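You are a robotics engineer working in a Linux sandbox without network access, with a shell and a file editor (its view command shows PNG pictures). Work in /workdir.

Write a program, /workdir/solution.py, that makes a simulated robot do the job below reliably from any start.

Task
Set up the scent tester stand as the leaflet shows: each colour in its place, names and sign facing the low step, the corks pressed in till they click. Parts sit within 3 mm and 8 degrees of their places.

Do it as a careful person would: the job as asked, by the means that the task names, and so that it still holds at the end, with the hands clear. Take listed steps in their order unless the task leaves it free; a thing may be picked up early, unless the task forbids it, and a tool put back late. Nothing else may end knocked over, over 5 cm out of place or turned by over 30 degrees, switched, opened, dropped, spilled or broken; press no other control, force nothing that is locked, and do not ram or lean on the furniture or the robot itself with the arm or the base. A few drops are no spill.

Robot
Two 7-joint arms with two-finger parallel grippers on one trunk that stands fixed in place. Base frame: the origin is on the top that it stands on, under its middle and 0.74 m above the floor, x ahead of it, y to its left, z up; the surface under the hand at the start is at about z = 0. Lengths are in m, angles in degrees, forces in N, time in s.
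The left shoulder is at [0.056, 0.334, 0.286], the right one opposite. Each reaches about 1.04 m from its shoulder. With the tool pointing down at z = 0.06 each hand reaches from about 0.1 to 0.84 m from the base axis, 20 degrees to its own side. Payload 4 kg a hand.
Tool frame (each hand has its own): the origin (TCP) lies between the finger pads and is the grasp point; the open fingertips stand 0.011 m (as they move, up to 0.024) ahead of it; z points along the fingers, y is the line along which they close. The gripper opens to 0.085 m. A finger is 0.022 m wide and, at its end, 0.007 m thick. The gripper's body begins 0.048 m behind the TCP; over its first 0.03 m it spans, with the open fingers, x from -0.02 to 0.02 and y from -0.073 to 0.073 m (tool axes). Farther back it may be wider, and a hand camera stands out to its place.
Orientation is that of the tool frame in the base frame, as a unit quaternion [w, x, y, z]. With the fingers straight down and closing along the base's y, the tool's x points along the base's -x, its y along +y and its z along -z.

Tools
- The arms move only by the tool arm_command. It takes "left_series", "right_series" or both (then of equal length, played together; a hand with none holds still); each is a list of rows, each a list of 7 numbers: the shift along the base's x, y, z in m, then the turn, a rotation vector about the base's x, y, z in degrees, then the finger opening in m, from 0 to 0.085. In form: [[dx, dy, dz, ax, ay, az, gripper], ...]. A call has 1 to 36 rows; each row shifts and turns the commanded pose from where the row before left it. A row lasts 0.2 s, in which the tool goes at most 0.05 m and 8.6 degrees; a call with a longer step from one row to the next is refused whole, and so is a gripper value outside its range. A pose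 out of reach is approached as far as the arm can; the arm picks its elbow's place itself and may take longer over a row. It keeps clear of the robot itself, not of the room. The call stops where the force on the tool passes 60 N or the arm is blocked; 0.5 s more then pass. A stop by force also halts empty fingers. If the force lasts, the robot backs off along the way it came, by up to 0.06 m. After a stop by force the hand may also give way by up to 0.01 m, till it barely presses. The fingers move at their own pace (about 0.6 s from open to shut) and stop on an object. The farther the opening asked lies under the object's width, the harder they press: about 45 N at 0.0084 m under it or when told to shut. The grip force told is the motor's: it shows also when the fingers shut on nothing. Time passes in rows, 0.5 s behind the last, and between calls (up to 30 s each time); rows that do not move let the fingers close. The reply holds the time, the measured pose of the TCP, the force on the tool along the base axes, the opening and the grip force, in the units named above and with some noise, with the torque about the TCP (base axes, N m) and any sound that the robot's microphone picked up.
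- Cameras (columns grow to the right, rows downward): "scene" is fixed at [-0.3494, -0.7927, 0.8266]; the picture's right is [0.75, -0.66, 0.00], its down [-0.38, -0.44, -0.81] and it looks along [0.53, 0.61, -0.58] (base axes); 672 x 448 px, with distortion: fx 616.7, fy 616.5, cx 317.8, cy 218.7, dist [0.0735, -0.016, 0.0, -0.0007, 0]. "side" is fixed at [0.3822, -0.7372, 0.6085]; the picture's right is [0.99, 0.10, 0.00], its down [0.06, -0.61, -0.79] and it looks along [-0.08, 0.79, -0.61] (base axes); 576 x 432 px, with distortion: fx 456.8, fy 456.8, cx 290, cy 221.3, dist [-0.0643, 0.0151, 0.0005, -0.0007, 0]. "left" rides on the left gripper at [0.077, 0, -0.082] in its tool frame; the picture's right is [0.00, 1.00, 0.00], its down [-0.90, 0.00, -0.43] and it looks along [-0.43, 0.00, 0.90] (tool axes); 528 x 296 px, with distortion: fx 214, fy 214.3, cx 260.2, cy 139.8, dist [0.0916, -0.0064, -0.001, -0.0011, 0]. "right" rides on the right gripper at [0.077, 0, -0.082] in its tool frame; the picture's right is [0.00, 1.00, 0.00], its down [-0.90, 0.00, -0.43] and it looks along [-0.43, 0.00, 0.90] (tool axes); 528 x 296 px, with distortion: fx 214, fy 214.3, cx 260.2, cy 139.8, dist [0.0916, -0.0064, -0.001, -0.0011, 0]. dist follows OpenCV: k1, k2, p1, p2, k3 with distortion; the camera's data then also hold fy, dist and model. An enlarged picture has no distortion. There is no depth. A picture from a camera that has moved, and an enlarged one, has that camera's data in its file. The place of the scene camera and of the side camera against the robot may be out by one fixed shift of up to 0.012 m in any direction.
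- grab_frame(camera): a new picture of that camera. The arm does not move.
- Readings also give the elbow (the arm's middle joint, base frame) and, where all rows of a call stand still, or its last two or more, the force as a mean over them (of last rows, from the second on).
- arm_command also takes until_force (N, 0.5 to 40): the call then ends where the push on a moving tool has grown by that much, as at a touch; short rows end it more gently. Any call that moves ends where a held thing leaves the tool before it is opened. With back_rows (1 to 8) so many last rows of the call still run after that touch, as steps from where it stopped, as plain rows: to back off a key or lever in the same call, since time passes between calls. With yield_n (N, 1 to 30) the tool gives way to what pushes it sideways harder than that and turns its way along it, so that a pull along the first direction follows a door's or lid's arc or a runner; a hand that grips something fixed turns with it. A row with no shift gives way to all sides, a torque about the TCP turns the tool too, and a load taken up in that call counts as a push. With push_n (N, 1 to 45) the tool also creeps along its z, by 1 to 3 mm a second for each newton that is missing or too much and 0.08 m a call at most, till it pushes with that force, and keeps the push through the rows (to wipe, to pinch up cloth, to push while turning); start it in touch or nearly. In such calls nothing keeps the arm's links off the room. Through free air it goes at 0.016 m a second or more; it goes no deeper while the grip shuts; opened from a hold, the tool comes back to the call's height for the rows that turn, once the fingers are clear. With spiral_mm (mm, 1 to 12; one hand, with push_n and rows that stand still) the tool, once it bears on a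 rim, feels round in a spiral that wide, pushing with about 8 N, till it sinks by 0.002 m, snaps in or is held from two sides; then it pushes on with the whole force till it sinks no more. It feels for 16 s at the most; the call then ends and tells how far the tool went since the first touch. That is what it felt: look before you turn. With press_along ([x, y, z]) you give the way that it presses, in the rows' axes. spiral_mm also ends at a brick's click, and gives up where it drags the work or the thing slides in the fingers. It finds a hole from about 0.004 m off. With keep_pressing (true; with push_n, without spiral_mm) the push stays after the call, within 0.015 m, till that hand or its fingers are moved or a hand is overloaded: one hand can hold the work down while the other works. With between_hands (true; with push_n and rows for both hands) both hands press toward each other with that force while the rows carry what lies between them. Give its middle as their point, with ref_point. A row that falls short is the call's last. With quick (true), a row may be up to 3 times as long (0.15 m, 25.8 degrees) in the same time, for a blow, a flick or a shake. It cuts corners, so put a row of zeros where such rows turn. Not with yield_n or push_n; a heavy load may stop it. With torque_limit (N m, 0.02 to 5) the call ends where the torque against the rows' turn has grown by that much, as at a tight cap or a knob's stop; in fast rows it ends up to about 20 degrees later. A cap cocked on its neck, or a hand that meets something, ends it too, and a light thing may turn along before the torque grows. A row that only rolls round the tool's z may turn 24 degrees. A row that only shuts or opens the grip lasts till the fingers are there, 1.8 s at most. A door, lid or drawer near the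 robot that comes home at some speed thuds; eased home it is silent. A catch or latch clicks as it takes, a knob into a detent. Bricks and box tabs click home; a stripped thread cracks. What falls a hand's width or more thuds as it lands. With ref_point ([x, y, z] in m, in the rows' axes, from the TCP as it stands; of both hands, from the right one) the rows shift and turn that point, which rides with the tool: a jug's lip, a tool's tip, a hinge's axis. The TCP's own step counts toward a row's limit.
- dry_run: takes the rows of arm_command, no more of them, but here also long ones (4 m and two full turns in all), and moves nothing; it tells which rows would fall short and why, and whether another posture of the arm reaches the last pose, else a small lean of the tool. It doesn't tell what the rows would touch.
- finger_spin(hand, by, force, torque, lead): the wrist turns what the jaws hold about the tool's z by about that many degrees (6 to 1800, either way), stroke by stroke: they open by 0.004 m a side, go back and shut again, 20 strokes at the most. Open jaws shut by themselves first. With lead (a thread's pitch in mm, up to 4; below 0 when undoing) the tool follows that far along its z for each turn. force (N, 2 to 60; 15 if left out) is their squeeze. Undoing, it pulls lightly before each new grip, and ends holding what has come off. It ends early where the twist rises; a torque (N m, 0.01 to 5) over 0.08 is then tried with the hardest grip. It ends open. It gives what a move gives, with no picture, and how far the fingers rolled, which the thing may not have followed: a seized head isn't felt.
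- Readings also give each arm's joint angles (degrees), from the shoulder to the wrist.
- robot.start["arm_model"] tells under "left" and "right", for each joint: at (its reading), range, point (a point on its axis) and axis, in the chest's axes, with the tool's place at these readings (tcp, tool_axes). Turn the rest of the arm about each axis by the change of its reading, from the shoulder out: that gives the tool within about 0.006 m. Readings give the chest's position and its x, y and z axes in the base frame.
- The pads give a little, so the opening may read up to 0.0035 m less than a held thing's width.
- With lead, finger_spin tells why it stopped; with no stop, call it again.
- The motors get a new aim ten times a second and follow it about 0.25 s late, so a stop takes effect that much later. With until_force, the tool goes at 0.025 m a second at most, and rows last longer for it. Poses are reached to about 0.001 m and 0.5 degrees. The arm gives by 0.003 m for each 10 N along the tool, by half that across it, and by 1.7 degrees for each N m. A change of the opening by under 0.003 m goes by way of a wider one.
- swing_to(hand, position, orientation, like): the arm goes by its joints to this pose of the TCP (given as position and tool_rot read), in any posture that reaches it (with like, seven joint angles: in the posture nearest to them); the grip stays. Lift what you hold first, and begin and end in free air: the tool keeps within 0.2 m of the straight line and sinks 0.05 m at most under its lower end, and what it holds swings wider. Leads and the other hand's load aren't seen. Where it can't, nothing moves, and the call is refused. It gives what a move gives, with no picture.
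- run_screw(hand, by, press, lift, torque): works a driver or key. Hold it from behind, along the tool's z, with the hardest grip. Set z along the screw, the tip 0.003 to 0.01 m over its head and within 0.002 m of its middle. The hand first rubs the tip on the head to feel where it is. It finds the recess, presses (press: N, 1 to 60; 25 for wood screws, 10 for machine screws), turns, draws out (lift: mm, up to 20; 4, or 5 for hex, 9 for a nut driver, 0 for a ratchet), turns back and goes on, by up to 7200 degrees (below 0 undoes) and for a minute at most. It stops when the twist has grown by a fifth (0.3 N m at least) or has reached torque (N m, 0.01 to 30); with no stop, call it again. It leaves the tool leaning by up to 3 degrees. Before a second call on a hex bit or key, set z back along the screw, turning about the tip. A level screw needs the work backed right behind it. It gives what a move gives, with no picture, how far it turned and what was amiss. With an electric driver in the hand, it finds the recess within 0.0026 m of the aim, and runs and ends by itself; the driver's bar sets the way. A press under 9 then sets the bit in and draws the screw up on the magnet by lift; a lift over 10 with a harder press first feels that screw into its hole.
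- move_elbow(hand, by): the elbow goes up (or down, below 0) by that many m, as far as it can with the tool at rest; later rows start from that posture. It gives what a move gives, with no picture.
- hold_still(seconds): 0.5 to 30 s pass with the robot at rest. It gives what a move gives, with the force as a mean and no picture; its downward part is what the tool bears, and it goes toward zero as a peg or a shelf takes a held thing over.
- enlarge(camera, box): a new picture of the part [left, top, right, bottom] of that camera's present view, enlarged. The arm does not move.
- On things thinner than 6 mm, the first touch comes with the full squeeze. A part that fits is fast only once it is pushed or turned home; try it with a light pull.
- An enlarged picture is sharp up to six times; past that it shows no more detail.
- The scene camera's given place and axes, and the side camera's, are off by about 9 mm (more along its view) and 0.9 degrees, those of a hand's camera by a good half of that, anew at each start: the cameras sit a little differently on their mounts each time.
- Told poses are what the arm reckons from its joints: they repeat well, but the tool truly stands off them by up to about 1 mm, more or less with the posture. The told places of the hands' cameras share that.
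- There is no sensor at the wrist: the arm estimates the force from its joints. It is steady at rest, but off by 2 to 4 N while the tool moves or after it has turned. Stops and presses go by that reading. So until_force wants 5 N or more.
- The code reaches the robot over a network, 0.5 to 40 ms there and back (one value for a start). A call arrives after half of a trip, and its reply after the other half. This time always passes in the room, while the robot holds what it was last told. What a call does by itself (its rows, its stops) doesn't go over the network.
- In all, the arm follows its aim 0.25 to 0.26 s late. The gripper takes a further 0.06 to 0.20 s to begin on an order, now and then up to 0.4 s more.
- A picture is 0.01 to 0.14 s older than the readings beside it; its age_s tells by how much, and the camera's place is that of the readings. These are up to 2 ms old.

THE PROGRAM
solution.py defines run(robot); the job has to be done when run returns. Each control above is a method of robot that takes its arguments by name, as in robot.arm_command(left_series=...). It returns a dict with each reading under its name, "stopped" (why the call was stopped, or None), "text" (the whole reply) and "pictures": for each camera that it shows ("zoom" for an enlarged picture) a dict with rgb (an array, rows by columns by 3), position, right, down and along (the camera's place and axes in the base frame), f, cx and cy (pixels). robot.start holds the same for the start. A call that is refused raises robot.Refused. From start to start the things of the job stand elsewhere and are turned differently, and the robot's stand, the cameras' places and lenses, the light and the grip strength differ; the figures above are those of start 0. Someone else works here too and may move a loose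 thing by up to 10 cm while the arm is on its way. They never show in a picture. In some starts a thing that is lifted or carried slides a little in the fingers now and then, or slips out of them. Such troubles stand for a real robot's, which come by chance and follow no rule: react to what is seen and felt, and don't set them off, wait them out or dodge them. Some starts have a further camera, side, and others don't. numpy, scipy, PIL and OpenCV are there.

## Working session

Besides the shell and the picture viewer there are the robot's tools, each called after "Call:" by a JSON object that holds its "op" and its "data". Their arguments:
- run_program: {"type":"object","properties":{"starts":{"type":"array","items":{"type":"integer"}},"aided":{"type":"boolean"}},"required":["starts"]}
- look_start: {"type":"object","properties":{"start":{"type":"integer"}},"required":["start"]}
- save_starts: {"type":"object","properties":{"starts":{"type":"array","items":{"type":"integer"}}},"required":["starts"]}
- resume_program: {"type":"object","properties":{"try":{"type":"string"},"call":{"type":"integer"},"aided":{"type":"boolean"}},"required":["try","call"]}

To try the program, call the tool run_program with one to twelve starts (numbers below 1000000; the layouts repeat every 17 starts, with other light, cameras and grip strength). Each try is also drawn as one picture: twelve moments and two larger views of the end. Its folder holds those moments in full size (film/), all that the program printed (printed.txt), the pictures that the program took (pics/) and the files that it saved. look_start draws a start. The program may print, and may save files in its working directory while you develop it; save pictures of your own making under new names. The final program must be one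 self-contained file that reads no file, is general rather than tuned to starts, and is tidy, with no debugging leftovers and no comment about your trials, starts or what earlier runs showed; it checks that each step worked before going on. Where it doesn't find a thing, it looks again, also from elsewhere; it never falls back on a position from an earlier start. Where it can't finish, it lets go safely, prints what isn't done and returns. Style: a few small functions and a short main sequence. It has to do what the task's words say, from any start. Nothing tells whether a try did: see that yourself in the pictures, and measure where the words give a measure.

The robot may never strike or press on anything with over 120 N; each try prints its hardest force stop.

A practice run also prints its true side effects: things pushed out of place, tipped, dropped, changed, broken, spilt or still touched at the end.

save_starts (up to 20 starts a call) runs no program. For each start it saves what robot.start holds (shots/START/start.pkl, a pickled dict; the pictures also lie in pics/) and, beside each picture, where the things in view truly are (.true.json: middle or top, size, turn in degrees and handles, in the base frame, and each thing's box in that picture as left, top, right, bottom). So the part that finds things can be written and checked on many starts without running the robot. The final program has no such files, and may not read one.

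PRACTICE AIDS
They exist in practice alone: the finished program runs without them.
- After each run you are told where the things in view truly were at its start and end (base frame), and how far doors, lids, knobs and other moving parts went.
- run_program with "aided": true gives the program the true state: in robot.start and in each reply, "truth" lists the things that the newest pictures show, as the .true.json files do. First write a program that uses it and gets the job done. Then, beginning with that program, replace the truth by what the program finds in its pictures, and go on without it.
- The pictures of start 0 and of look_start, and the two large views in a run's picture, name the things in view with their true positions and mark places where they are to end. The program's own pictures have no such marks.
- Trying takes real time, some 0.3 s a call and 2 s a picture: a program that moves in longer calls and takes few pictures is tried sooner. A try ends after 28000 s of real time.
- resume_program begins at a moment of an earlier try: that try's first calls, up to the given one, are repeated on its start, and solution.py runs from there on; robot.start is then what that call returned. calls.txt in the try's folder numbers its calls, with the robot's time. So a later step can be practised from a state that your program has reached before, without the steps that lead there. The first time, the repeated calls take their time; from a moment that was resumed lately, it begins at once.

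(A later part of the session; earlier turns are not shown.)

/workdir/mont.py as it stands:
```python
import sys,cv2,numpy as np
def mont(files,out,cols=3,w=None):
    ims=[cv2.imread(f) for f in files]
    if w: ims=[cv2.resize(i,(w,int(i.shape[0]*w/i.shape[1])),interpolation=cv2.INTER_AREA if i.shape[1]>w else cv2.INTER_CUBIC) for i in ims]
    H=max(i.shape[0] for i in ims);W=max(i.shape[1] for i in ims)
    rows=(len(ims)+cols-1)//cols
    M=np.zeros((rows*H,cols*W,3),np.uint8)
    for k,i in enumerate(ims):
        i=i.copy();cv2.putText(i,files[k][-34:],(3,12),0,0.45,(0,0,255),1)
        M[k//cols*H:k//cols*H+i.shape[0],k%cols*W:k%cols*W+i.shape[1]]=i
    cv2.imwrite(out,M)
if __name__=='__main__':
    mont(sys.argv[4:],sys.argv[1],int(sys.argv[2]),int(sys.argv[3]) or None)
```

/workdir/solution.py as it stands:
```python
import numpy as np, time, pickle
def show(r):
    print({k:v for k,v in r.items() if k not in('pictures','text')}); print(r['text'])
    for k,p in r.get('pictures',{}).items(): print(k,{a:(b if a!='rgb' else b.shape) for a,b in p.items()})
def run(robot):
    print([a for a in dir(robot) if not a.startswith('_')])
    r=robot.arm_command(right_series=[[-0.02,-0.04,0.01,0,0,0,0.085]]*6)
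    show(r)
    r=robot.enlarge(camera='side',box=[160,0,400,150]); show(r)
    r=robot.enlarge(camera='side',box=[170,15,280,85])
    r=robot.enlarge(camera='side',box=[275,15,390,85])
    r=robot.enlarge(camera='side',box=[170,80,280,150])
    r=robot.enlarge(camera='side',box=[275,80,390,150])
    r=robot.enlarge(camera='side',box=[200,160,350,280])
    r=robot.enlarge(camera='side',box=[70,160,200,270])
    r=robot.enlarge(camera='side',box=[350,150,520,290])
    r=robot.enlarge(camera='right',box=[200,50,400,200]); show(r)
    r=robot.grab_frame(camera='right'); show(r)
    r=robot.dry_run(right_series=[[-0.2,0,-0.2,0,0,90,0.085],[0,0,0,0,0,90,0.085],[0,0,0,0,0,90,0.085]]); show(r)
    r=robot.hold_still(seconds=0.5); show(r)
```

```bash
cd /workdir; ls runs/003_start1 runs/003_start1/*/; cat runs/003_start1/calls.txt; sed -e "s/'truth': \[.*\]}$/TRUTH/" runs/003_start1/printed.txt | cut -c1-1200 | grep -v '^left_\|^right_\|^chest'
```

```text
runs/003_start1:
calls.txt
film
film.png
pics
printed.txt
solution.py

runs/003_start1/film/:
00_0s.png
01_0s.png
02_0s.png
03_0s.png
04_0s.png
05_0s.png
06_4s.png
07_4s.png
08_4s.png
09_4s.png
10_4s.png
11_4s.png

runs/003_start1/pics/:
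000_left.json
000_left.png
000_right.json
000_right.png
000_scene.json
000_scene.png
000_side.json
000_side.png
002_zoom.json
002_zoom.png
003_zoom.json
003_zoom.png
004_zoom.json
004_zoom.png
005_zoom.json
005_zoom.png
006_zoom.json
006_zoom.png
007_zoom.json
007_zoom.png
008_zoom.json
008_zoom.png
009_zoom.json
009_zoom.png
010_zoom.json
010_zoom.png
011_right.json
011_right.png
1 3.0 s arm_command
2 3.0 s enlarge
3 3.0 s enlarge
4 3.0 s enlarge
5 3.0 s enlarge
6 3.0 s enlarge
7 3.0 s enlarge
8 3.1 s enlarge
9 3.1 s enlarge
10 3.1 s enlarge
11 3.1 s grab_frame
12 3.1 s dry_run
13 4.2 s hold_still
['Refused', 'start']
{'stopped': None, 'time': 3.0, 'left_position': [0.4809, 0.3675, 0.258], 'left_tool_rot': [0.0, 0.0, 1.0, 0.0], 'left_contact_force': [-0.4, 1.1, -0.6], 'left_ft_torque': [-0.11, -0.06, -0.18], 'left_width': 0.0853, 'left_grasp_force': 0.0, 'left_joint angles': [38.7, 27.7, 65.9, 95.4, -26.1, 74.2, -147.8], 'left_elbow': [0.2221, 0.2119, 0.656], 'right_position': [0.3349, -0.3068, 0.326], 'right_tool_rot': [0.0, -0.001, 1.0, 0.001], 'right_contact_force': [-0.5, 0.1, -0.5], 'right_ft_torque': [-0.09, 0.11, 0.12], 'right_width': 0.0853, 'right_grasp_force': 0.1, 'right_joint angles': [8.9, -4.3, 4.1, 107.2, 0.2, 77.1, 175.2], 'right_elbow': [0.0301, -0.34, 0.705], "right joints allow a turn about the tool's z of": [350.0, 0.0], 'chest position': [-0.0, -0.0001, 0.2858], 'chest axes': [[1.0, 0.0, 0.0], [0.0, 1.0, 0.0], [0.0, 0.0, 1.0]], TRUTH
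time: 3.0
right joints allow a turn about the tool's z of: [350.0, 0.0]
{'stopped': None, '2.37 times; it has an f, cx and cy of its own': '', TRUTH
2.37 times; it has an f, cx and cy of its own
zoom {'position': array([-0.0274, -0.0044,  1.0123]), 'right': array([ 0.0149, -0.9999,  0.    ]), 'down': array([-0.9313, -0.0139, -0.364 ]), 'along': array([ 0.364 ,  0.0054, -0.9314]), 'f': 1253.5, 'cx': 311.8, 'cy': 541.7, 'age_s': 0.028, 'rgb': (435, 576, 3)}
{'stopped': None, '2.01 times; it has an f, cx and cy of its own': '', TRUTH
2.01 times; it has an f, cx and cy of its own
zoom {'position': array([ 0.2581, -0.3056,  0.4069]), 'right': array([-2.2e-03,  1.0e+00, -1.0e-04]), 'down': array([0.9028, 0.002 , 0.4301]), 'along': array([ 4.301e-01,  9.000e-04, -9.028e-01]), 'f': 429.6, 'cx': 188.1, 'cy': 176.5, 'age_s': 0.056, 'rgb': (296, 528, 3)}
{'stopped': None, 'taken': '', TRUTH
taken
right {'position': array([ 0.2581, -0.3056,  0.4069]), 'right': array([-2.2e-03,  1.0e+00, -1.0e-04]), 'down': array([0.9029, 0.002 , 0.4301]), 'along': array([ 4.301e-01,  8.000e-04, -9.029e-01]), 'f': 214.0, 'cx': 260.2, 'cy': 139.8, 'fy': 214.3, 'dist': array([ 0.0916, -0.0064, -0.001 , -0.0011,  0.    ]), 'model': 'radial', 'age_s': 0.043, 'rgb': (296, 528, 3)}
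{'stopped': None, 'right hand would fall short': "row 1, 2, 3 (row 1: the arm would meet the robot's body; short by 0.112 m and 36.0 degrees; no clear posture reaches the last pose from here)", TRUTH
right hand would fall short: row 1, 2, 3 (row 1: the arm would meet the robot's body; short by 0.112 m and 36.0 degrees; no clear posture reaches the last pose from here)
{'stopped': None, 'time': 4.2, 'left_position': [0.4809, 0.3675, 0.2581], 'left_tool_rot': [0.0, 0.0, 1.0, 0.0], 'left_contact_force': [-0.9, 1.0, -0.6], 'left_mean force': [-0.69, 1.05, -0.54], 'left_ft_torque': [-0.13, -0.13, -0.08], 'left_width': 0.0853, 'left_grasp_force': 0.0, 'left_joint angles': [38.7, 27.7, 65.9, 95.4, -26.1, 74.2, -147.8], 'left_elbow': [0.2221, 0.2119, 0.656], 'right_position': [0.3351, -0.3069, 0.3258], 'right_tool_rot': [0.0, 0.0, 1.0, 0.0], 'right_contact_force': [-1.0, -0.1, -0.2], 'right_mean force': [-0.88, -0.11, -0.21], 'right_ft_torque': [-0.01, 0.04, 0.05], 'right_width': 0.0853, 'right_grasp_force': 0.0, 'right_joint angles': [8.8, -4.2, 3.9, 107.1, 0.3, 77.1, 175.1], 'right_elbow': [0.031, -0.3399, 0.7051], 'chest position': [-0.0, -0.0001, 0.2858], 'chest axes': [[1.0, 0.0, 0.0], [0.0, 1.0, 0.0], [0.0, 0.0, 1.0]], TRUTH
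time: 4.2
```

```bash
cd /workdir; python3 mont.py /tmp/a.png 2 800 runs/003_start1/pics/00{3,4,5,6}_zoom.png; python3 mont.py /tmp/b.png 2 800 runs/003_start1/pics/00{2,7,8,9}_zoom.png
```

```text
(no output)
```

View /tmp/a.png

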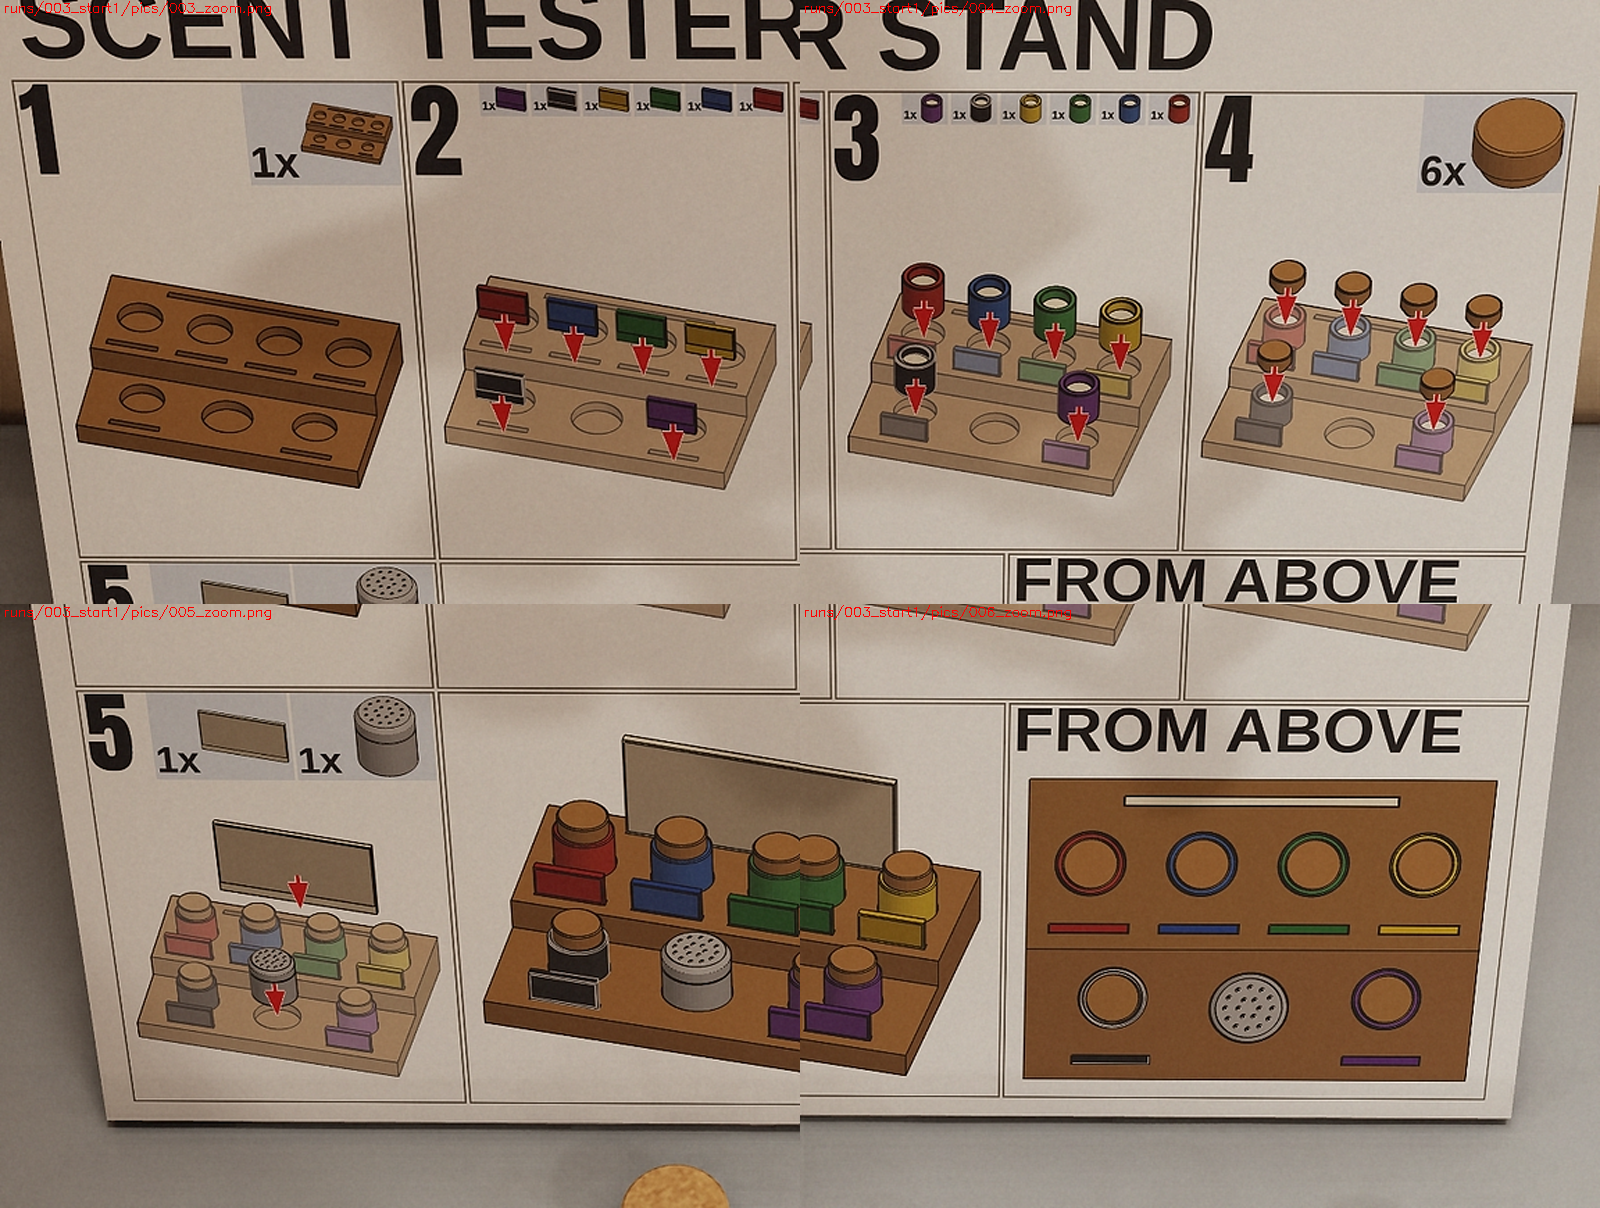

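View /tmp/b.png

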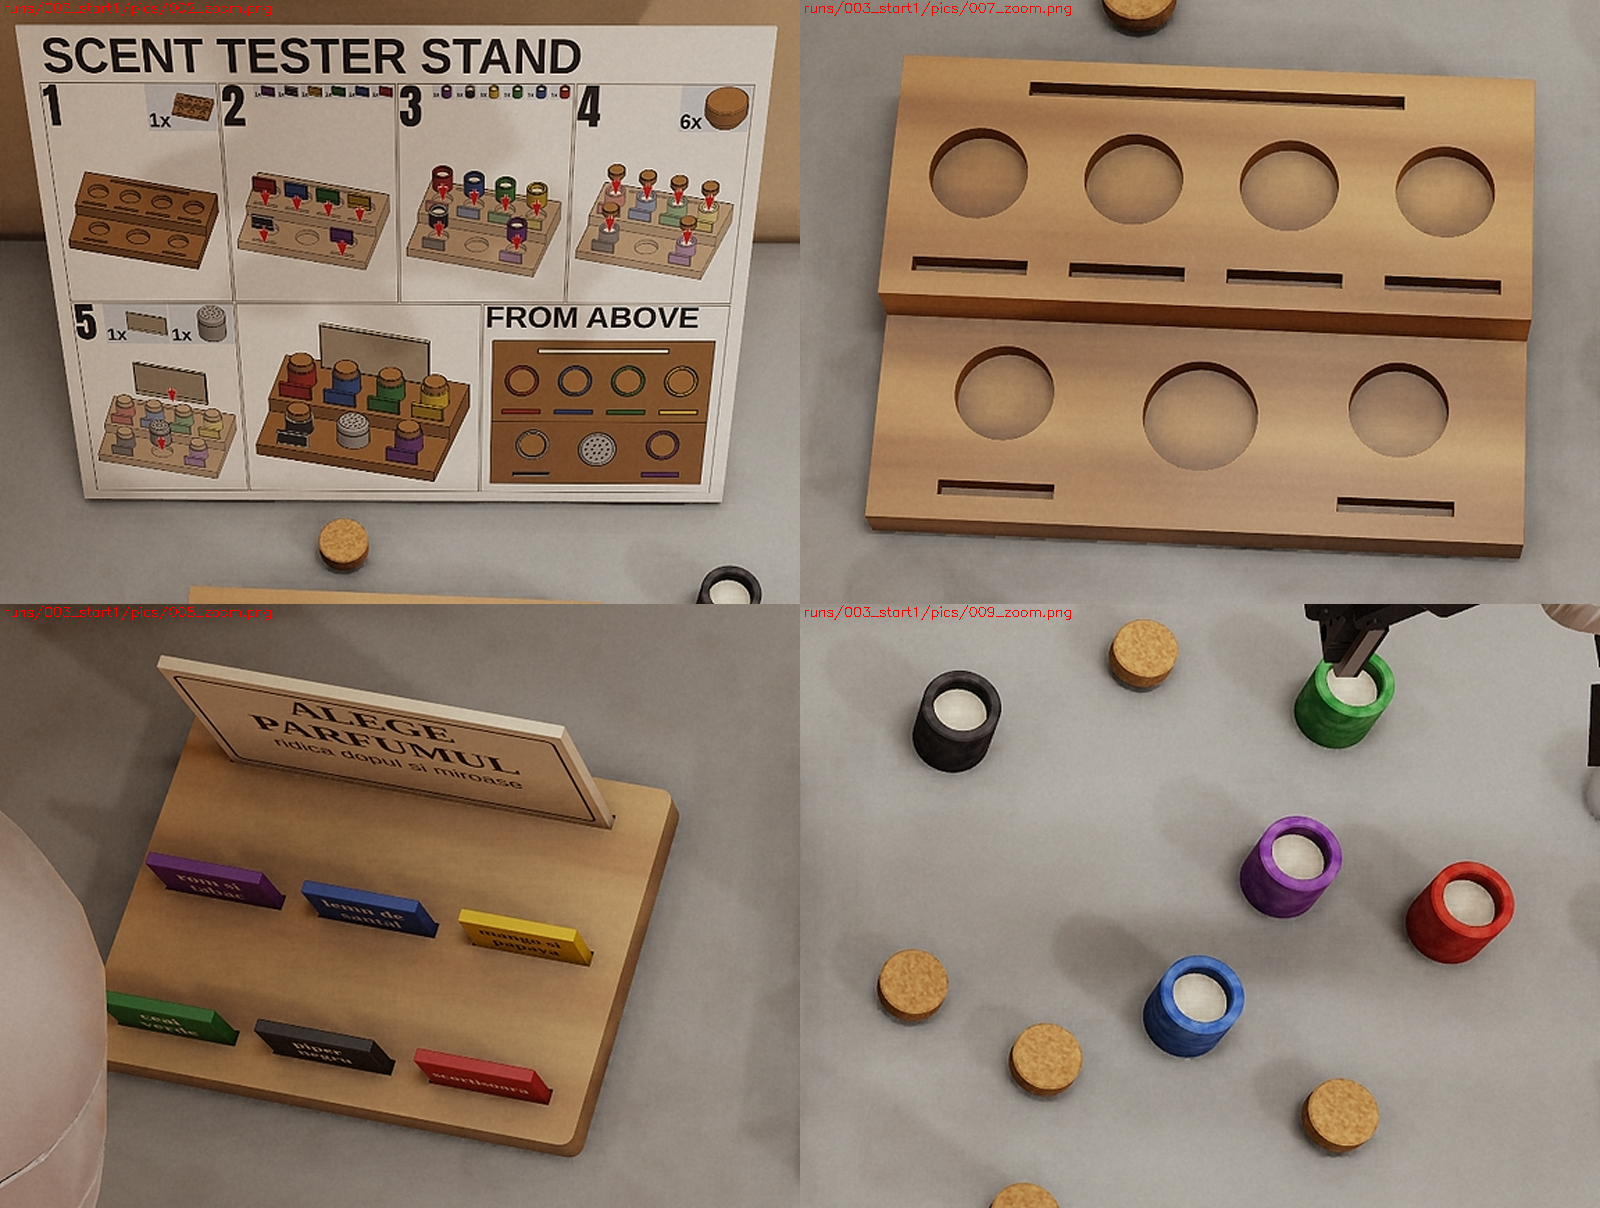

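```bash
cd /workdir; cat > /tmp/k.py <<'E'
import pickle,numpy as np
from scipy.spatial.transform import Rotation as Ro
np.set_printoptions(precision=4,suppress=True,linewidth=150)
for s in (0,5):
  st=pickle.load(open(f'shots/{s}/start.pkl','rb'))
  for h in('left','right'):
    m=st['arm_model'][h]
    R=np.eye(3);t=np.zeros(3)
    print(h,m['at'])
    for i in range(7):
        a=np.array(m['axis'][i]);p=np.array(m['point'][i])
        print(i+1,R@p+t,R@a)
        Ri=Ro.from_rotvec(a/np.linalg.norm(a)*np.radians(-m['at'][i])).as_matrix()
        t=R@(p-Ri@p)+t;R=R@Ri
    print(R@m['tcp']+t,(R@np.array(m['tool_axes']).T).T)
for s in range(17):
  st=pickle.load(open(f'shots/{s}/start.pkl','rb'))
  print(s,st['left_joint angles'],st['right_joint angles'],st['left_elbow'],[(k,p['f'],p['rgb'].shape[:2]) for k,p in st['pictures'].items() if k in('left','right')],st['pictures']['left'].get('dist'))
E
python3 /tmp/k.py
```

```text
left [-46.57, 38.31, -88.69, 91.98, 38.35, 87.56, 136.34]
1 [ 0.06    0.33   -0.1283] [ 0.  0. -1.]
2 [0.06   0.3354 0.    ] [-0.0001  1.      0.    ]
3 [0.06   0.3418 0.2104] [-0.0001 -0.      1.    ]
4 [0.0599 0.3354 0.4208] [-0.  1. -0.]
5 [0.06   0.329  0.6293] [0. 0. 1.]
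6 [0.06   0.3288 0.7352] [ 0.0001  1.     -0.    ]
7 [0.06   0.3287 0.9026] [-0.0001  0.      1.    ]
[0.0599 0.3286 1.0447] [[-1.      0.     -0.0001]
 [-0.     -1.      0.    ]
 [-0.0001  0.      1.    ]]
right [12.96, 25.92, -29.19, 84.23, 12.85, 73.23, 136.6]
1 [ 0.06   -0.33   -0.1283] [0. 0. 1.]
2 [ 0.06   -0.3353 -0.    ] [0.0001 1.     0.    ]
3 [ 0.0599 -0.3417  0.2104] [ 0.0001 -0.     -1.    ]
4 [ 0.06   -0.3354  0.4208] [0.     1.     0.0001]
5 [ 0.06   -0.329   0.6291] [ 0.0001  0.0001 -1.    ]
6 [ 0.0599 -0.3289  0.7351] [0.0001 1.     0.0001]
7 [ 0.0599 -0.3288  0.9026] [ 0.0002  0.0001 -1.    ]
[ 0.0598 -0.3288  1.0446] [[-1.      0.0001 -0.0002]
 [-0.0001 -1.     -0.0001]
 [-0.0002 -0.0001  1.    ]]
left [1.24, 13.05, -26.31, 88.84, 5.88, 79.48, 151.97]
1 [ 0.06    0.33   -0.1283] [ 0.  0. -1.]
2 [0.06   0.3354 0.    ] [0.0001 1.     0.    ]
3 [0.0599 0.3417 0.2104] [-0.0001 -0.      1.    ]
4 [0.0599 0.3353 0.4208] [ 0.  1. -0.]
5 [0.06   0.329  0.6292] [-0.  0.  1.]
6 [0.0599 0.3289 0.7352] [ 0.0001  1.     -0.    ]
7 [0.0599 0.3287 0.9027] [-0.0001  0.0001  1.    ]
[0.0598 0.3287 1.0447] [[-1.      0.0002 -0.0001]
 [-0.0002 -1.      0.0001]
 [-0.0001  0.0001  1.    ]]
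right [7.51, 24.13, -32.43, 88.05, 13.21, 71.76, 138.18]
1 [ 0.06   -0.33   -0.1283] [0. 0. 1.]
2 [ 0.06   -0.3353  0.    ] [0.0001 1.     0.    ]
3 [ 0.06   -0.3417  0.2104] [-0.0001  0.     -1.    ]
4 [ 0.06   -0.3354  0.4208] [ 0.  1. -0.]
5 [ 0.06   -0.329   0.6293] [-0.0001  0.0001 -1.    ]
6 [ 0.06   -0.3288  0.7351] [0. 1. 0.]
7 [ 0.0599 -0.3286  0.9026] [-0.0001  0.     -1.    ]
[ 0.06   -0.3285  1.0446] [[-1.     -0.      0.0001]
 [ 0.     -1.     -0.    ]
 [ 0.0001 -0.      1.    ]]
0 [-46.6, 38.3, -88.7, 92.0, 38.3, 87.6, 136.3] [13.0, 25.9, -29.2, 84.2, 12.9, 73.2, 136.6] [0.227, 0.524, 0.62] [('right', 214.0, (296, 528)), ('left', 214.0, (296, 528))] [ 0.0916 -0.0064 -0.001  -0.0011  0.    ]
1 [38.7, 27.7, 65.9, 95.4, -26.1, 74.2, -147.8] [16.6, 27.0, -26.6, 82.1, 12.2, 73.8, 136.0] [0.2221, 0.2119, 0.656] [('right', 214.0, (296, 528)), ('left', 214.0, (296, 528))] [ 0.0916 -0.0064 -0.001  -0.0011  0.    ]
2 [-8.4, 23.8, 34.9, 77.9, -13.6, 82.4, -137.2] [46.8, 23.6, 0.1, 86.9, -0.1, 69.5, 133.4] [0.23, 0.362, 0.669] [('right', 214.0, (296, 528)), ('left', 214.0, (296, 528))] [ 0.0916 -0.0064 -0.001  -0.0011  0.    ]
3 [-128.2, -47.3, -73.3, 94.7, -45.4, 98.9, -126.9] [15.6, 21.8, -22.8, 78.9, 8.4, 80.8, 141.6] [0.246, 0.078, 0.5668] [('right', 214.0, (296, 528)), ('left', 214.0, (296, 528))] [ 0.0916 -0.0064 -0.001  -0.0011  0.    ]
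4 [6.0, 15.7, 30.7, 86.9, -8.1, 79.6, -154.8] [39.4, 18.8, -5.3, 89.1, 1.8, 72.1, 135.0] [0.1767, 0.3241, 0.6898] [('right', 214.0, (296, 528)), ('left', 214.0, (296, 528))] [ 0.0916 -0.0064 -0.001  -0.0011  0.    ]
5 [1.2, 13.0, -26.3, 88.8, 5.9, 79.5, 152.0] [7.5, 24.1, -32.4, 88.1, 13.2, 71.8, 138.2] [0.152, 0.334, 0.696] [('right', 214.0, (296, 528)), ('left', 214.0, (296, 528))] [ 0.0916 -0.0064 -0.001  -0.0011  0.    ]
6 [0.3, 7.4, 27.2, 91.9, -3.4, 81.4, -152.9] [46.6, 21.0, 0.1, 78.7, 0.0, 80.2, 133.5] [0.1171, 0.3361, 0.703] [('right', 214.0, (296, 528)), ('left', 214.0, (296, 528))] [ 0.0916 -0.0064 -0.001  -0.0011  0.    ]
7 [5.8, 13.2, 28.1, 88.3, -6.3, 80.1, -157.3] [41.5, 19.3, -3.7, 85.9, 1.3, 74.9, 134.6] [0.1592, 0.3259, 0.6951] [('right', 214.0, (296, 528)), ('left', 214.0, (296, 528))] [ 0.0916 -0.0064 -0.001  -0.0011  0.    ]
8 [-46.0, 23.7, -73.0, 84.6, 22.7, 88.0, 153.7] [27.1, 12.8, -15.9, 83.2, 3.5, 84.5, 137.1] [0.167, 0.455, 0.6729] [('right', 214.0, (296, 528)), ('left', 214.0, (296, 528))] [ 0.0916 -0.0064 -0.001  -0.0011  0.    ]
9 [29.1, 25.8, 59.0, 93.4, -22.9, 73.9, -146.1] [46.4, 19.3, 1.7, 80.0, -0.6, 80.7, 135.4] [0.229, 0.2461, 0.6621] [('right', 214.0, (296, 528)), ('left', 214.0, (296, 528))] [ 0.0916 -0.0064 -0.001  -0.0011  0.    ]
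10 [37.6, 29.6, 62.1, 83.7, -26.2, 82.3, -155.2] [35.8, 17.4, -8.8, 89.5, 2.9, 73.0, 134.9] [0.234, 0.207, 0.649] [('right', 214.0, (296, 528)), ('left', 214.0, (296, 528))] [ 0.0916 -0.0064 -0.001  -0.0011  0.    ]
11 [-33.5, 25.3, -73.8, 99.2, 25.2, 74.8, 134.3] [-8.8, 18.6, -44.8, 88.2, 13.3, 78.7, 142.8] [0.1999, 0.435, 0.6689] [('right', 214.0, (296, 528)), ('left', 214.0, (296, 528))] [ 0.0916 -0.0064 -0.001  -0.0011  0.    ]
12 [-6.5, 17.2, -39.6, 91.0, 11.2, 75.9, 145.5] [-23.6, 32.0, -62.8, 82.3, 28.3, 82.6, 140.9] [0.1789, 0.35, 0.6892] [('right', 214.0, (296, 528)), ('left', 214.0, (296, 528))] [ 0.0916 -0.0064 -0.001  -0.0011  0.    ]
13 [-35.0, 25.6, -65.6, 83.1, 23.2, 85.9, 149.9] [-7.8, 21.4, -43.7, 95.8, 15.6, 69.1, 140.3] [0.199, 0.439, 0.668] [('right', 214.0, (296, 528)), ('left', 214.0, (296, 528))] [ 0.0916 -0.0064 -0.001  -0.0011  0.    ]
14 [33.4, 34.7, 65.0, 86.7, -31.7, 78.8, -146.2] [9.9, 23.8, -30.7, 84.4, 12.3, 75.1, 138.4] [0.269, 0.2029, 0.628] [('right', 214.0, (296, 528)), ('left', 214.0, (296, 528))] [ 0.0916 -0.0064 -0.001  -0.0011  0.    ]
15 [22.1, 18.3, 52.5, 97.8, -15.2, 71.4, -146.1] [50.9, 23.8, 3.6, 78.2, -1.5, 78.0, 132.7] [0.1901, 0.286, 0.684] [('right', 214.0, (296, 528)), ('left', 214.0, (296, 528))] [ 0.0916 -0.0064 -0.001  -0.0011  0.    ]
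16 [5.8, 15.9, 34.8, 101.2, -9.9, 65.9, -148.1] [45.9, 22.1, -0.7, 84.5, 0.3, 73.4, 133.5] [0.179, 0.3238, 0.6889] [('right', 214.0, (296, 528)), ('left', 214.0, (296, 528))] [ 0.0916 -0.0064 -0.001  -0.0011  0.    ]
```

View /workdir/runs/003_start1/film.png

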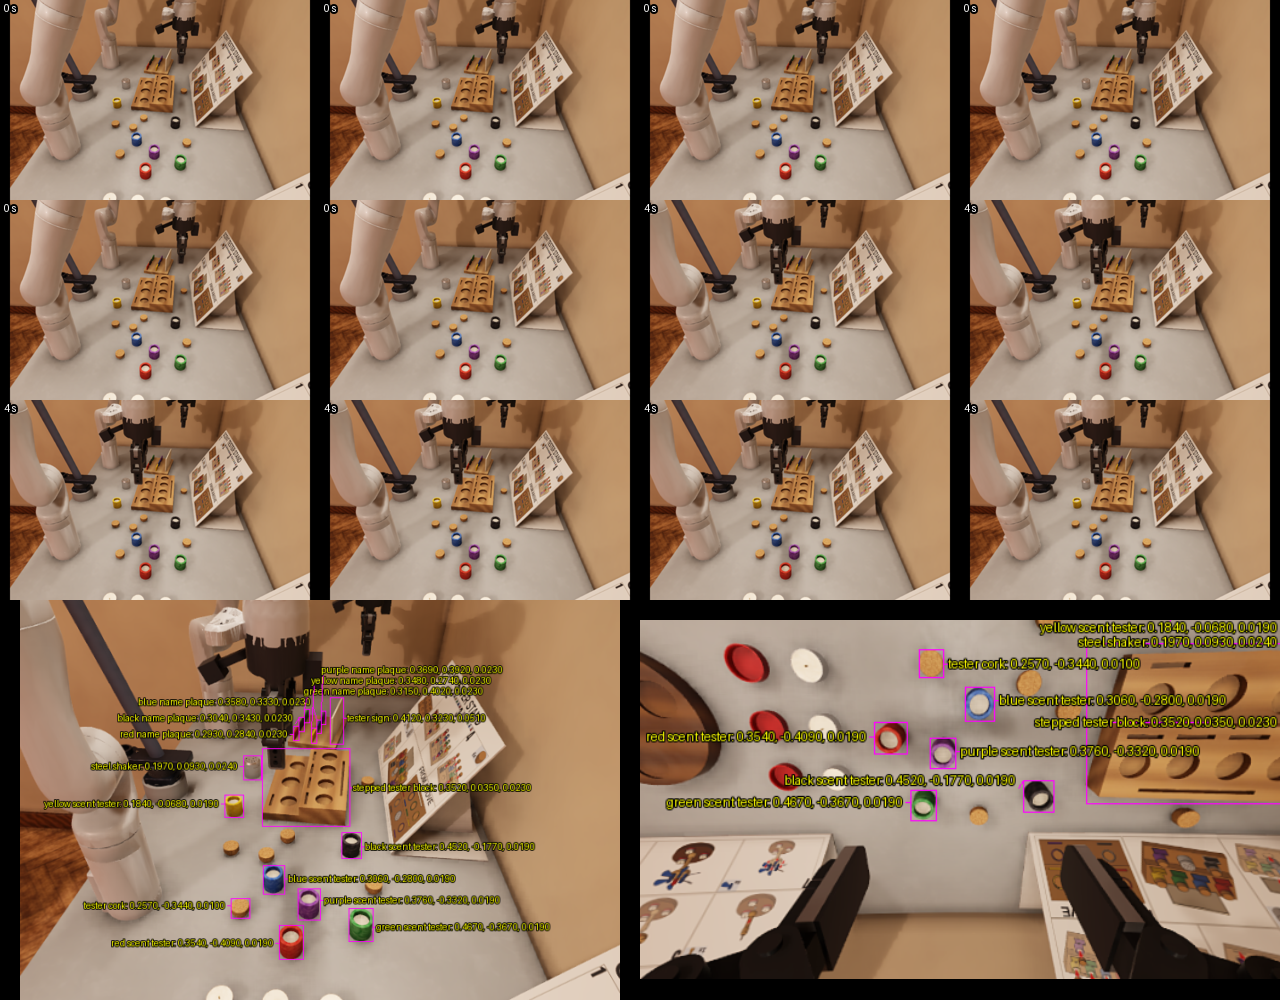

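```bash
mkdir -p /workdir/dev; cd /workdir; cat > dev/kin.py <<'E'
import numpy as np, cv2, time, pickle
from scipy.spatial.transform import Rotation
UPPER, FORE, HAND = 0.4208, 0.3144, 0.3095
SHOULDER = {'left': np.array([0.06, 0.33, 0.2858]), 'right': np.array([0.06, -0.33, 0.2858])}
SIGNS = {'left': np.array([-1, 1, 1, 1, 1, 1, 1]), 'right': np.array([1, 1, -1, 1, -1, 1, -1])}
LOW = np.array([-175, -126, -175, 2, -175, -117, -175]); HIGH = np.array([175, 126, 175, 145, 175, 117, 175])
def rot(axis, deg):
    return Rotation.from_rotvec(np.radians(deg) * np.eye(3)['xyz'.index(axis)]).as_matrix()
def wrap(d): return (d + 180) % 360 - 180
def tool(yaw, lean=0):
    return rot('z', yaw) @ np.diag([1., -1, -1]) @ rot('y', lean)
def quat(R): return [float(v) for v in np.roll(Rotation.from_matrix(R).as_quat(), 1)]
def mat(q): return Rotation.from_quat(np.roll(q, -1)).as_matrix()
def zyz(R, near, sign=None):
    b = np.degrees(np.arctan2(np.hypot(R[0, 2], R[1, 2]), R[2, 2]))
    a = np.degrees(np.arctan2(R[1, 2], R[0, 2])) if b > 1e-3 else near
    if abs(wrap(a - near)) > 90: a, b = wrap(a + 180), -b
    M = rot('y', -b) @ rot('z', -a) @ R
    return [a, b, np.degrees(np.arctan2(M[1, 0], M[0, 0]))]
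def ik(hand, p, R, swivel=0):
    w = p - HAND * R[:, 2] - SHOULDER[hand]
    d = np.linalg.norm(w)
    if not 0.2 < d < UPPER + FORE - 0.002: return None
    bend = np.degrees(np.arccos((d * d - UPPER**2 - FORE**2) / (2 * UPPER * FORE)))
    rise = np.degrees(np.arccos((d * d + UPPER**2 - FORE**2) / (2 * UPPER * d)))
    az = np.degrees(np.arctan2(w[1], w[0]))
    up = rot('z', az) @ rot('y', np.degrees(np.arccos(w[2] / d))) @ rot('z', swivel) @ rot('y', -rise)
    q = zyz(up, az) + [bend] + zyz((up @ rot('y', bend)).T @ R @ np.diag([-1., -1, 1]), 0)
    return np.array(q) * SIGNS[hand]
def fk(hand, q):
    q = q * SIGNS[hand]
    A = rot('z', q[0]) @ rot('y', q[1]) @ rot('z', q[2]); B = A @ rot('y', q[3])
    R = B @ rot('z', q[4]) @ rot('y', q[5]) @ rot('z', q[6]) @ np.diag([-1., -1, 1])
    e = SHOULDER[hand] + UPPER * A[:, 2]; w = e + FORE * B[:, 2]
    return e, w, w + HAND * R[:, 2], R
def brief(r,h):
    return f"t={r.get('time')} stop={r.get('stopped')} p={r.get(h+'_position')} q={r.get(h+'_tool_rot')} J={r.get(h+'_joint angles')} F={r.get(h+'_contact_force')} w={r.get(h+'_width')} g={r.get(h+'_grasp_force')} "+str({k:v for k,v in r.items() if not k.startswith(('left_','right_','chest','text','truth','time','stopped','pictures'))})
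def swing(robot,h,p,R,sw=0):
    p=np.array(p,float); q=ik(h,p,R,sw)
    try:
        r=robot.swing_to(hand=h,position=[float(v) for v in p],orientation=quat(R),like=[float(v) for v in np.clip(q,LOW,HIGH)])
        print('swing',p,q.round(1),'->',brief(r,h)); return r
    except robot.Refused as e: print('REFUSED',p,q.round(1),e)
E
cat dev/kin.py > /tmp/t.py; cat >> /tmp/t.py <<'E'
for s in range(3):
  st=pickle.load(open(f'shots/{s}/start.pkl','rb'))
  for h in('left','right'):
    e,w,p,R=fk(h,np.array(st[h+'_joint angles'])); print(p.round(4),st[h+'_position'],np.round(quat(R),3), ik(h,p,R).round(1), fk(h,ik(h,p,R,25))[2].round(4))
E
python3 /tmp/t.py
cat dev/kin.py > solution.py; cat >> solution.py <<'E'
def run(robot):
    c=robot.start['pictures']['side']
    swing(robot,'left',[0.36,0.33,0.35],tool(100))
    swing(robot,'left',[0.30,0.33,0.55],tool(100))
    swing(robot,'right',[0.38,-0.3,0.3],tool(100))
    P=c['position']+0.5*c['along']+0.07*c['down']
    for x in (c['along'],c['right']):
        R=np.column_stack([x,np.cross(c['down'],x),c['down']])
        r=swing(robot,'right',P,R)
        for w in (0.085,0.05,0.02,0.0):
            r=robot.arm_command(right_series=[[0,0,0,0,0,0,w]]); print(brief(r,'right'))
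            robot.enlarge(camera='side',box=[130,80,450,320])
            robot.grab_frame(camera='right')
    robot.arm_command(right_series=[[0,0,0,0,0,0,0.085]])
    robot.grab_frame(camera='side')
    for p,yaw in (([0.33,-0.15,0.3],0),([0.33,0.0,0.3],0),([0.3,0.0,0.3],90),([0.35,0.05,0.3],170),([0.35,0.05,0.3],-90)):
        swing(robot,'right',p,tool(yaw,20))
        robot.grab_frame(camera='right')
    r=robot.arm_command(right_series=[[0,0,-0.02,0,0,0,0.085]]*5); print(brief(r,'right'))
    robot.grab_frame(camera='scene')
E
```

```text
[0.4666 0.3026 0.2935] [0.4516, 0.3027, 0.3014] [-0.    -0.001  1.    -0.   ] [  3.8  14.6   0.   92.   -0.   73.4 176.1] [0.4666 0.3026 0.2935]
[ 0.4579 -0.0816  0.2641] [0.4521, -0.0838, 0.2666] [ 0.    -0.001  1.    -0.   ] [ 32.   23.8  -0.   84.2   0.   72.  148.1] [ 0.4579 -0.0816  0.2641]
[0.4687 0.3688 0.2633] [0.481, 0.3675, 0.2581] [-0.     0.001  1.     0.   ] [-5.400e+00  1.640e+01  0.000e+00  9.540e+01  1.000e-01  6.820e+01
 -1.745e+02] [0.4687 0.3688 0.2633]
[ 0.4596 -0.0654  0.2633] [0.4548, -0.0675, 0.2657] [-0.    -0.001  1.    -0.   ] [ 33.5  25.2   0.   82.1  -0.   72.7 146.6] [ 0.4596 -0.0654  0.2633]
[0.4574 0.566  0.3199] [0.4636, 0.5684, 0.317] [ 0.001  0.     1.    -0.001] [-3.080e+01  2.110e+01  0.000e+00  7.790e+01 -1.000e-01  8.100e+01
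 -1.492e+02] [0.4574 0.566  0.3199]
[0.3771 0.0073 0.2518] [0.3762, 0.0079, 0.2519] [-0.    -0.001  1.     0.   ] [ 4.670e+01  2.360e+01 -0.000e+00  8.690e+01 -1.000e-01  6.950e+01
  1.334e+02] [0.3771 0.0073 0.2518]
```

Call:
{"op": "run_program", "data": {"starts": [0]}}

```text
start 0: the program ran to its end; ended at 65 s after 43 calls; force stops 0; side effects: none; picture: runs/004_start0/film.png
truly, at the start (base frame, m): stepped tester block middle [0.344, 0.03, 0.023], turned -90.0 degrees; red scent tester middle [0.132, -0.232, 0.019], turned 7.0 degrees; red name plaque middle [0.327, 0.266, 0.023], turned -106.0 degrees; blue scent tester middle [0.433, -0.348, 0.019], turned 1.0 degrees; blue name plaque middle [0.396, 0.309, 0.023], turned -106.0 degrees; green scent tester middle [0.367, -0.213, 0.019], turned 103.0 degrees; green name plaque middle [0.36, 0.382, 0.023], turned -106.0 degrees; yellow scent tester middle [0.153, -0.075, 0.019], turned -146.0 degrees; yellow name plaque middle [0.38, 0.251, 0.023], turned -106.0 degrees; black scent tester middle [0.166, -0.335, 0.019], turned -105.0 degrees; black name plaque middle [0.343, 0.324, 0.023], turned -106.0 degrees; purple scent tester middle [0.432, -0.159, 0.019], turned -146.0 degrees; purple name plaque middle [0.413, 0.367, 0.023], turned -106.0 degrees; tester sign middle [0.449, 0.294, 0.051], turned -106.0 degrees; steel shaker middle [0.112, 0.205, 0.024], turned -23.0 degrees; tester cork middle [0.224, -0.162, 0.01], turned -127.0 degrees
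truly, at the end (base frame, m): stepped tester block middle [0.344, 0.03, 0.023], turned -90.0 degrees; red scent tester middle [0.132, -0.232, 0.019], turned 7.0 degrees; red name plaque middle [0.327, 0.266, 0.023], turned -106.0 degrees; blue scent tester middle [0.433, -0.348, 0.019], turned 1.0 degrees; blue name plaque middle [0.396, 0.309, 0.023], turned -106.0 degrees; green scent tester middle [0.367, -0.213, 0.019], turned 103.0 degrees; green name plaque middle [0.36, 0.382, 0.023], turned -106.0 degrees; yellow scent tester middle [0.153, -0.075, 0.019], turned -146.0 degrees; yellow name plaque middle [0.38, 0.251, 0.023], turned -106.0 degrees; black scent tester middle [0.166, -0.335, 0.019], turned -105.0 degrees; black name plaque middle [0.343, 0.324, 0.023], turned -106.0 degrees; purple scent tester middle [0.432, -0.159, 0.019], turned -146.0 degrees; purple name plaque middle [0.413, 0.367, 0.023], turned -106.0 degrees; tester sign middle [0.449, 0.294, 0.051], turned -106.0 degrees; steel shaker middle [0.112, 0.205, 0.024], turned -23.0 degrees; tester cork middle [0.224, -0.162, 0.01], turned -127.0 degrees
.0]}
swing [ 0.345245 -0.384907  0.248748] [ 26.5   8.3  -0.  123.1  37.7  68.6 -41. ] -> t=27.9 stop=None p=[0.3452, -0.385, 0.2485] q=[0.323, 0.945, 0.051, 0.016] J=[28.8, 8.4, 2.7, 123.1, 37.7, 68.4, -40.5] F=[0.3, -0.6, 1.4] w=0.0 g=33.6 {}
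t=29.6 stop=None p=[0.3452, -0.385, 0.2485] q=[0.323, 0.945, 0.051, 0.016] J=[28.8, 8.4, 2.7, 123.1, 37.7, 68.4, -40.5] F=[0.2, -0.5, 1.5] w=0.0853 g=0.0 {"right joints allow a turn about the tool's z of": [130.0, -220.0]}
t=30.7 stop=None p=[0.3452, -0.3849, 0.2484] q=[0.323, 0.945, 0.051, 0.016] J=[28.8, 8.4, 2.7, 123.1, 37.7, 68.3, -40.5] F=[0.3, -0.5, 1.5] w=0.0504 g=0.0 {"right joints allow a turn about the tool's z of": [130.0, -220.0]}
t=31.7 stop=None p=[0.3452, -0.3849, 0.2484] q=[0.323, 0.945, 0.051, 0.016] J=[28.8, 8.4, 2.7, 123.1, 37.7, 68.3, -40.6] F=[0.4, -0.7, 1.4] w=0.0204 g=0.1 {"right joints allow a turn about the tool's z of": [130.0, -220.0]}
t=32.6 stop=None p=[0.3452, -0.3849, 0.2483] q=[0.323, 0.945, 0.051, 0.016] J=[28.8, 8.4, 2.7, 123.1, 37.7, 68.3, -40.6] F=[0.5, -0.8, 1.3] w=0.0 g=32.4 {"right joints allow a turn about the tool's z of": [130.0, -220.0]}
swing [ 0.33 -0.15  0.3 ] [ 47.6  -6.8  -0.  117.8  17.6  56.5 -55.8] -> t=35.8 stop=None p=[0.3301, -0.1496, 0.2999] q=[0.001, 0.985, 0.0, 0.174] J=[47.2, -6.7, -0.3, 117.7, 17.7, 56.5, -55.7] F=[-0.3, 0.6, 0.8] w=0.0848 g=0.1 {}
swing [0.33 0.   0.3 ] [ 63.6  10.1   0.  100.2  20.3  62.  -72. ] -> t=37.3 stop=None p=[0.3299, 0.0005, 0.2998] q=[0.002, 0.985, 0.0, 0.173] J=[61.5, 10.4, -2.3, 99.9, 20.8, 62.4, -72.3] F=[0.1, 1.5, 0.8] w=0.0848 g=0.0 {}
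swing [0.3 0.  0.3] [ 43.    4.8   0.  106.5 -17.5  56.   55.2] -> t=44.4 stop=None p=[0.3002, -0.0003, 0.2998] q=[-0.12, 0.696, 0.697, 0.122] J=[37.2, 5.1, -6.2, 106.2, -16.5, 56.0, 54.4] F=[-1.7, 1.5, -0.5] w=0.0848 g=0.1 {}
swing [0.35 0.05 0.3 ] [ 42.5  32.3  -0.   67.  -15.8  93.1 128.3] -> t=48.8 stop=None p=[0.35, 0.0507, 0.3001] q=[-0.173, 0.088, 0.981, 0.015] J=[41.7, 32.4, -1.3, 66.9, -15.2, 93.0, 127.7] F=[-2.4, 1.4, 0.0] w=0.0848 g=0.1 {}
swing [0.35 0.05 0.3 ] [  59.2   37.    -0.    58.7   10.3  101.5 -148.6] -> t=63.3 stop=None p=[0.35, 0.0502, 0.3] q=[0.124, 0.697, -0.696, 0.121] J=[59.5, 37.1, 1.3, 58.5, 9.5, 101.6, -147.8] F=[-0.7, 0.5, 0.6] w=0.0848 g=0.1 {}
t=64.9 stop=None p=[0.35, 0.0498, 0.2] q=[-0.123, -0.696, 0.697, -0.122] J=[59.9, 40.4, 1.8, 71.0, 9.1, 85.7, -150.4] F=[0.1, -0.3, 1.9] w=0.0848 g=0.1 {"right joints allow a turn about the tool's z of": [80.0, -360.0]}
```

```bash
cd /workdir; head -9 runs/004_start0/printed.txt | cut -c1-260; ls runs/004_start0/pics/*.png | xargs -n1 basename | tr '\n' ' '; python3 mont.py /tmp/a.png 4 480 runs/004_start0/pics/*zoom.png;  python3 mont.py /tmp/b.png 3 0 $(ls runs/004_start0/pics/*right.png | tail -9)
```

```text
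swing [0.36 0.33 0.35] [  -0.    -1.5    0.   100.1    0.    81.4 -100. ] -> t=12.6 stop=None p=[0.3597, 0.33, 0.3504] q=[-0.001, 0.643, 0.766, -0.001] J=[-13.7, -1.1, -13.0, 99.6, -0.3, 81.5, -99.3] F=[0.2, 0.7, 0.7] w=0.0853 g=0.1 {}
REFUSED [0.3  0.33 0.55] [  -0.    -4.6    0.    65.2    0.   119.4 -100. ] it found no way there; nothing moved
swing [ 0.38 -0.3   0.3 ] [  5.4   3.    0.  104.9  -0.   72.1  94.6] -> t=15.4 stop=None p=[0.3796, -0.3002, 0.3002] q=[0.001, 0.643, 0.766, 0.0] J=[0.9, 3.1, -4.6, 104.7, 0.4, 72.2, 94.3] F=[-0.4, 0.6, -0.6] w=0.0853 g=0.0 {}
swing [ 0.345245 -0.384907  0.248748] [ 26.5   8.3  -0.  123.1  37.7  68.6  49. ] -> t=18.4 stop=None p=[0.3449, -0.3847, 0.2488] q=[0.237, 0.634, 0.704, -0.214] J=[22.7, 8.3, -3.9, 122.8, 38.0, 68.9, 49.0] F=[0.8, -0.2, 0.2] w=0.0853 g=0.1 {}
t=19.1 stop=None p=[0.3449, -0.3847, 0.2489] q=[0.237, 0.634, 0.704, -0.214] J=[22.7, 8.3, -3.8, 122.8, 38.0, 68.9, 49.0] F=[0.6, 0.0, 0.3] w=0.0853 g=0.1 {"right joints allow a turn about the tool's z of": [230.0, -130.0]}
t=20.3 stop=None p=[0.3449, -0.3847, 0.2489] q=[0.237, 0.634, 0.705, -0.214] J=[22.7, 8.3, -3.8, 122.8, 38.0, 68.9, 49.0] F=[0.7, -0.1, 0.5] w=0.0504 g=0.1 {"right joints allow a turn about the tool's z of": [230.0, -130.0]}
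t=21.4 stop=None p=[0.3449, -0.3847, 0.2489] q=[0.237, 0.634, 0.705, -0.214] J=[22.7, 8.3, -3.8, 122.8, 38.0, 68.9, 49.0] F=[0.5, -0.1, 0.3] w=0.0204 g=0.0 {"right joints allow a turn about the tool's z of": [230.0, -130.0]}
t=22.6 stop=None p=[0.3449, -0.3847, 0.2489] q=[0.237, 0.634, 0.705, -0.214] J=[22.7, 8.3, -3.8, 122.8, 38.0, 68.9, 49.0] F=[0.4, 0.0, 0.4] w=0.0 g=33.7 {"right joints allow a turn about the tool's z of": [230.0, -130.0]}
swing [ 0.345245 -0.384907  0.248748] [ 26.5   8.3  -0.  123.1  37.7  68.6 -41. ] -> t=27.9 stop=None p=[0.3452, -0.385, 0.2485] q=[0.323, 0.945, 0.051, 0.016] J=[28.8, 8.4, 2.7, 123.1, 37.7, 68.4, -40.5] F=[0.3, -0.6, 1.4] w=0.0 g=33.6 {}
000_left.png 000_right.png 000_scene.png 000_side.png 008_zoom.png 009_right.png 011_zoom.png 012_right.png 014_zoom.png 015_right.png 017_zoom.png 018_right.png 022_zoom.png 023_right.png 025_zoom.png 026_right.png 028_zoom.png 029_right.png 031_zoom.png 032_right.png 035_side.png 037_right.png 039_right.png 042_right.png 044_right.png 047_right.png 049_scene.png 
```

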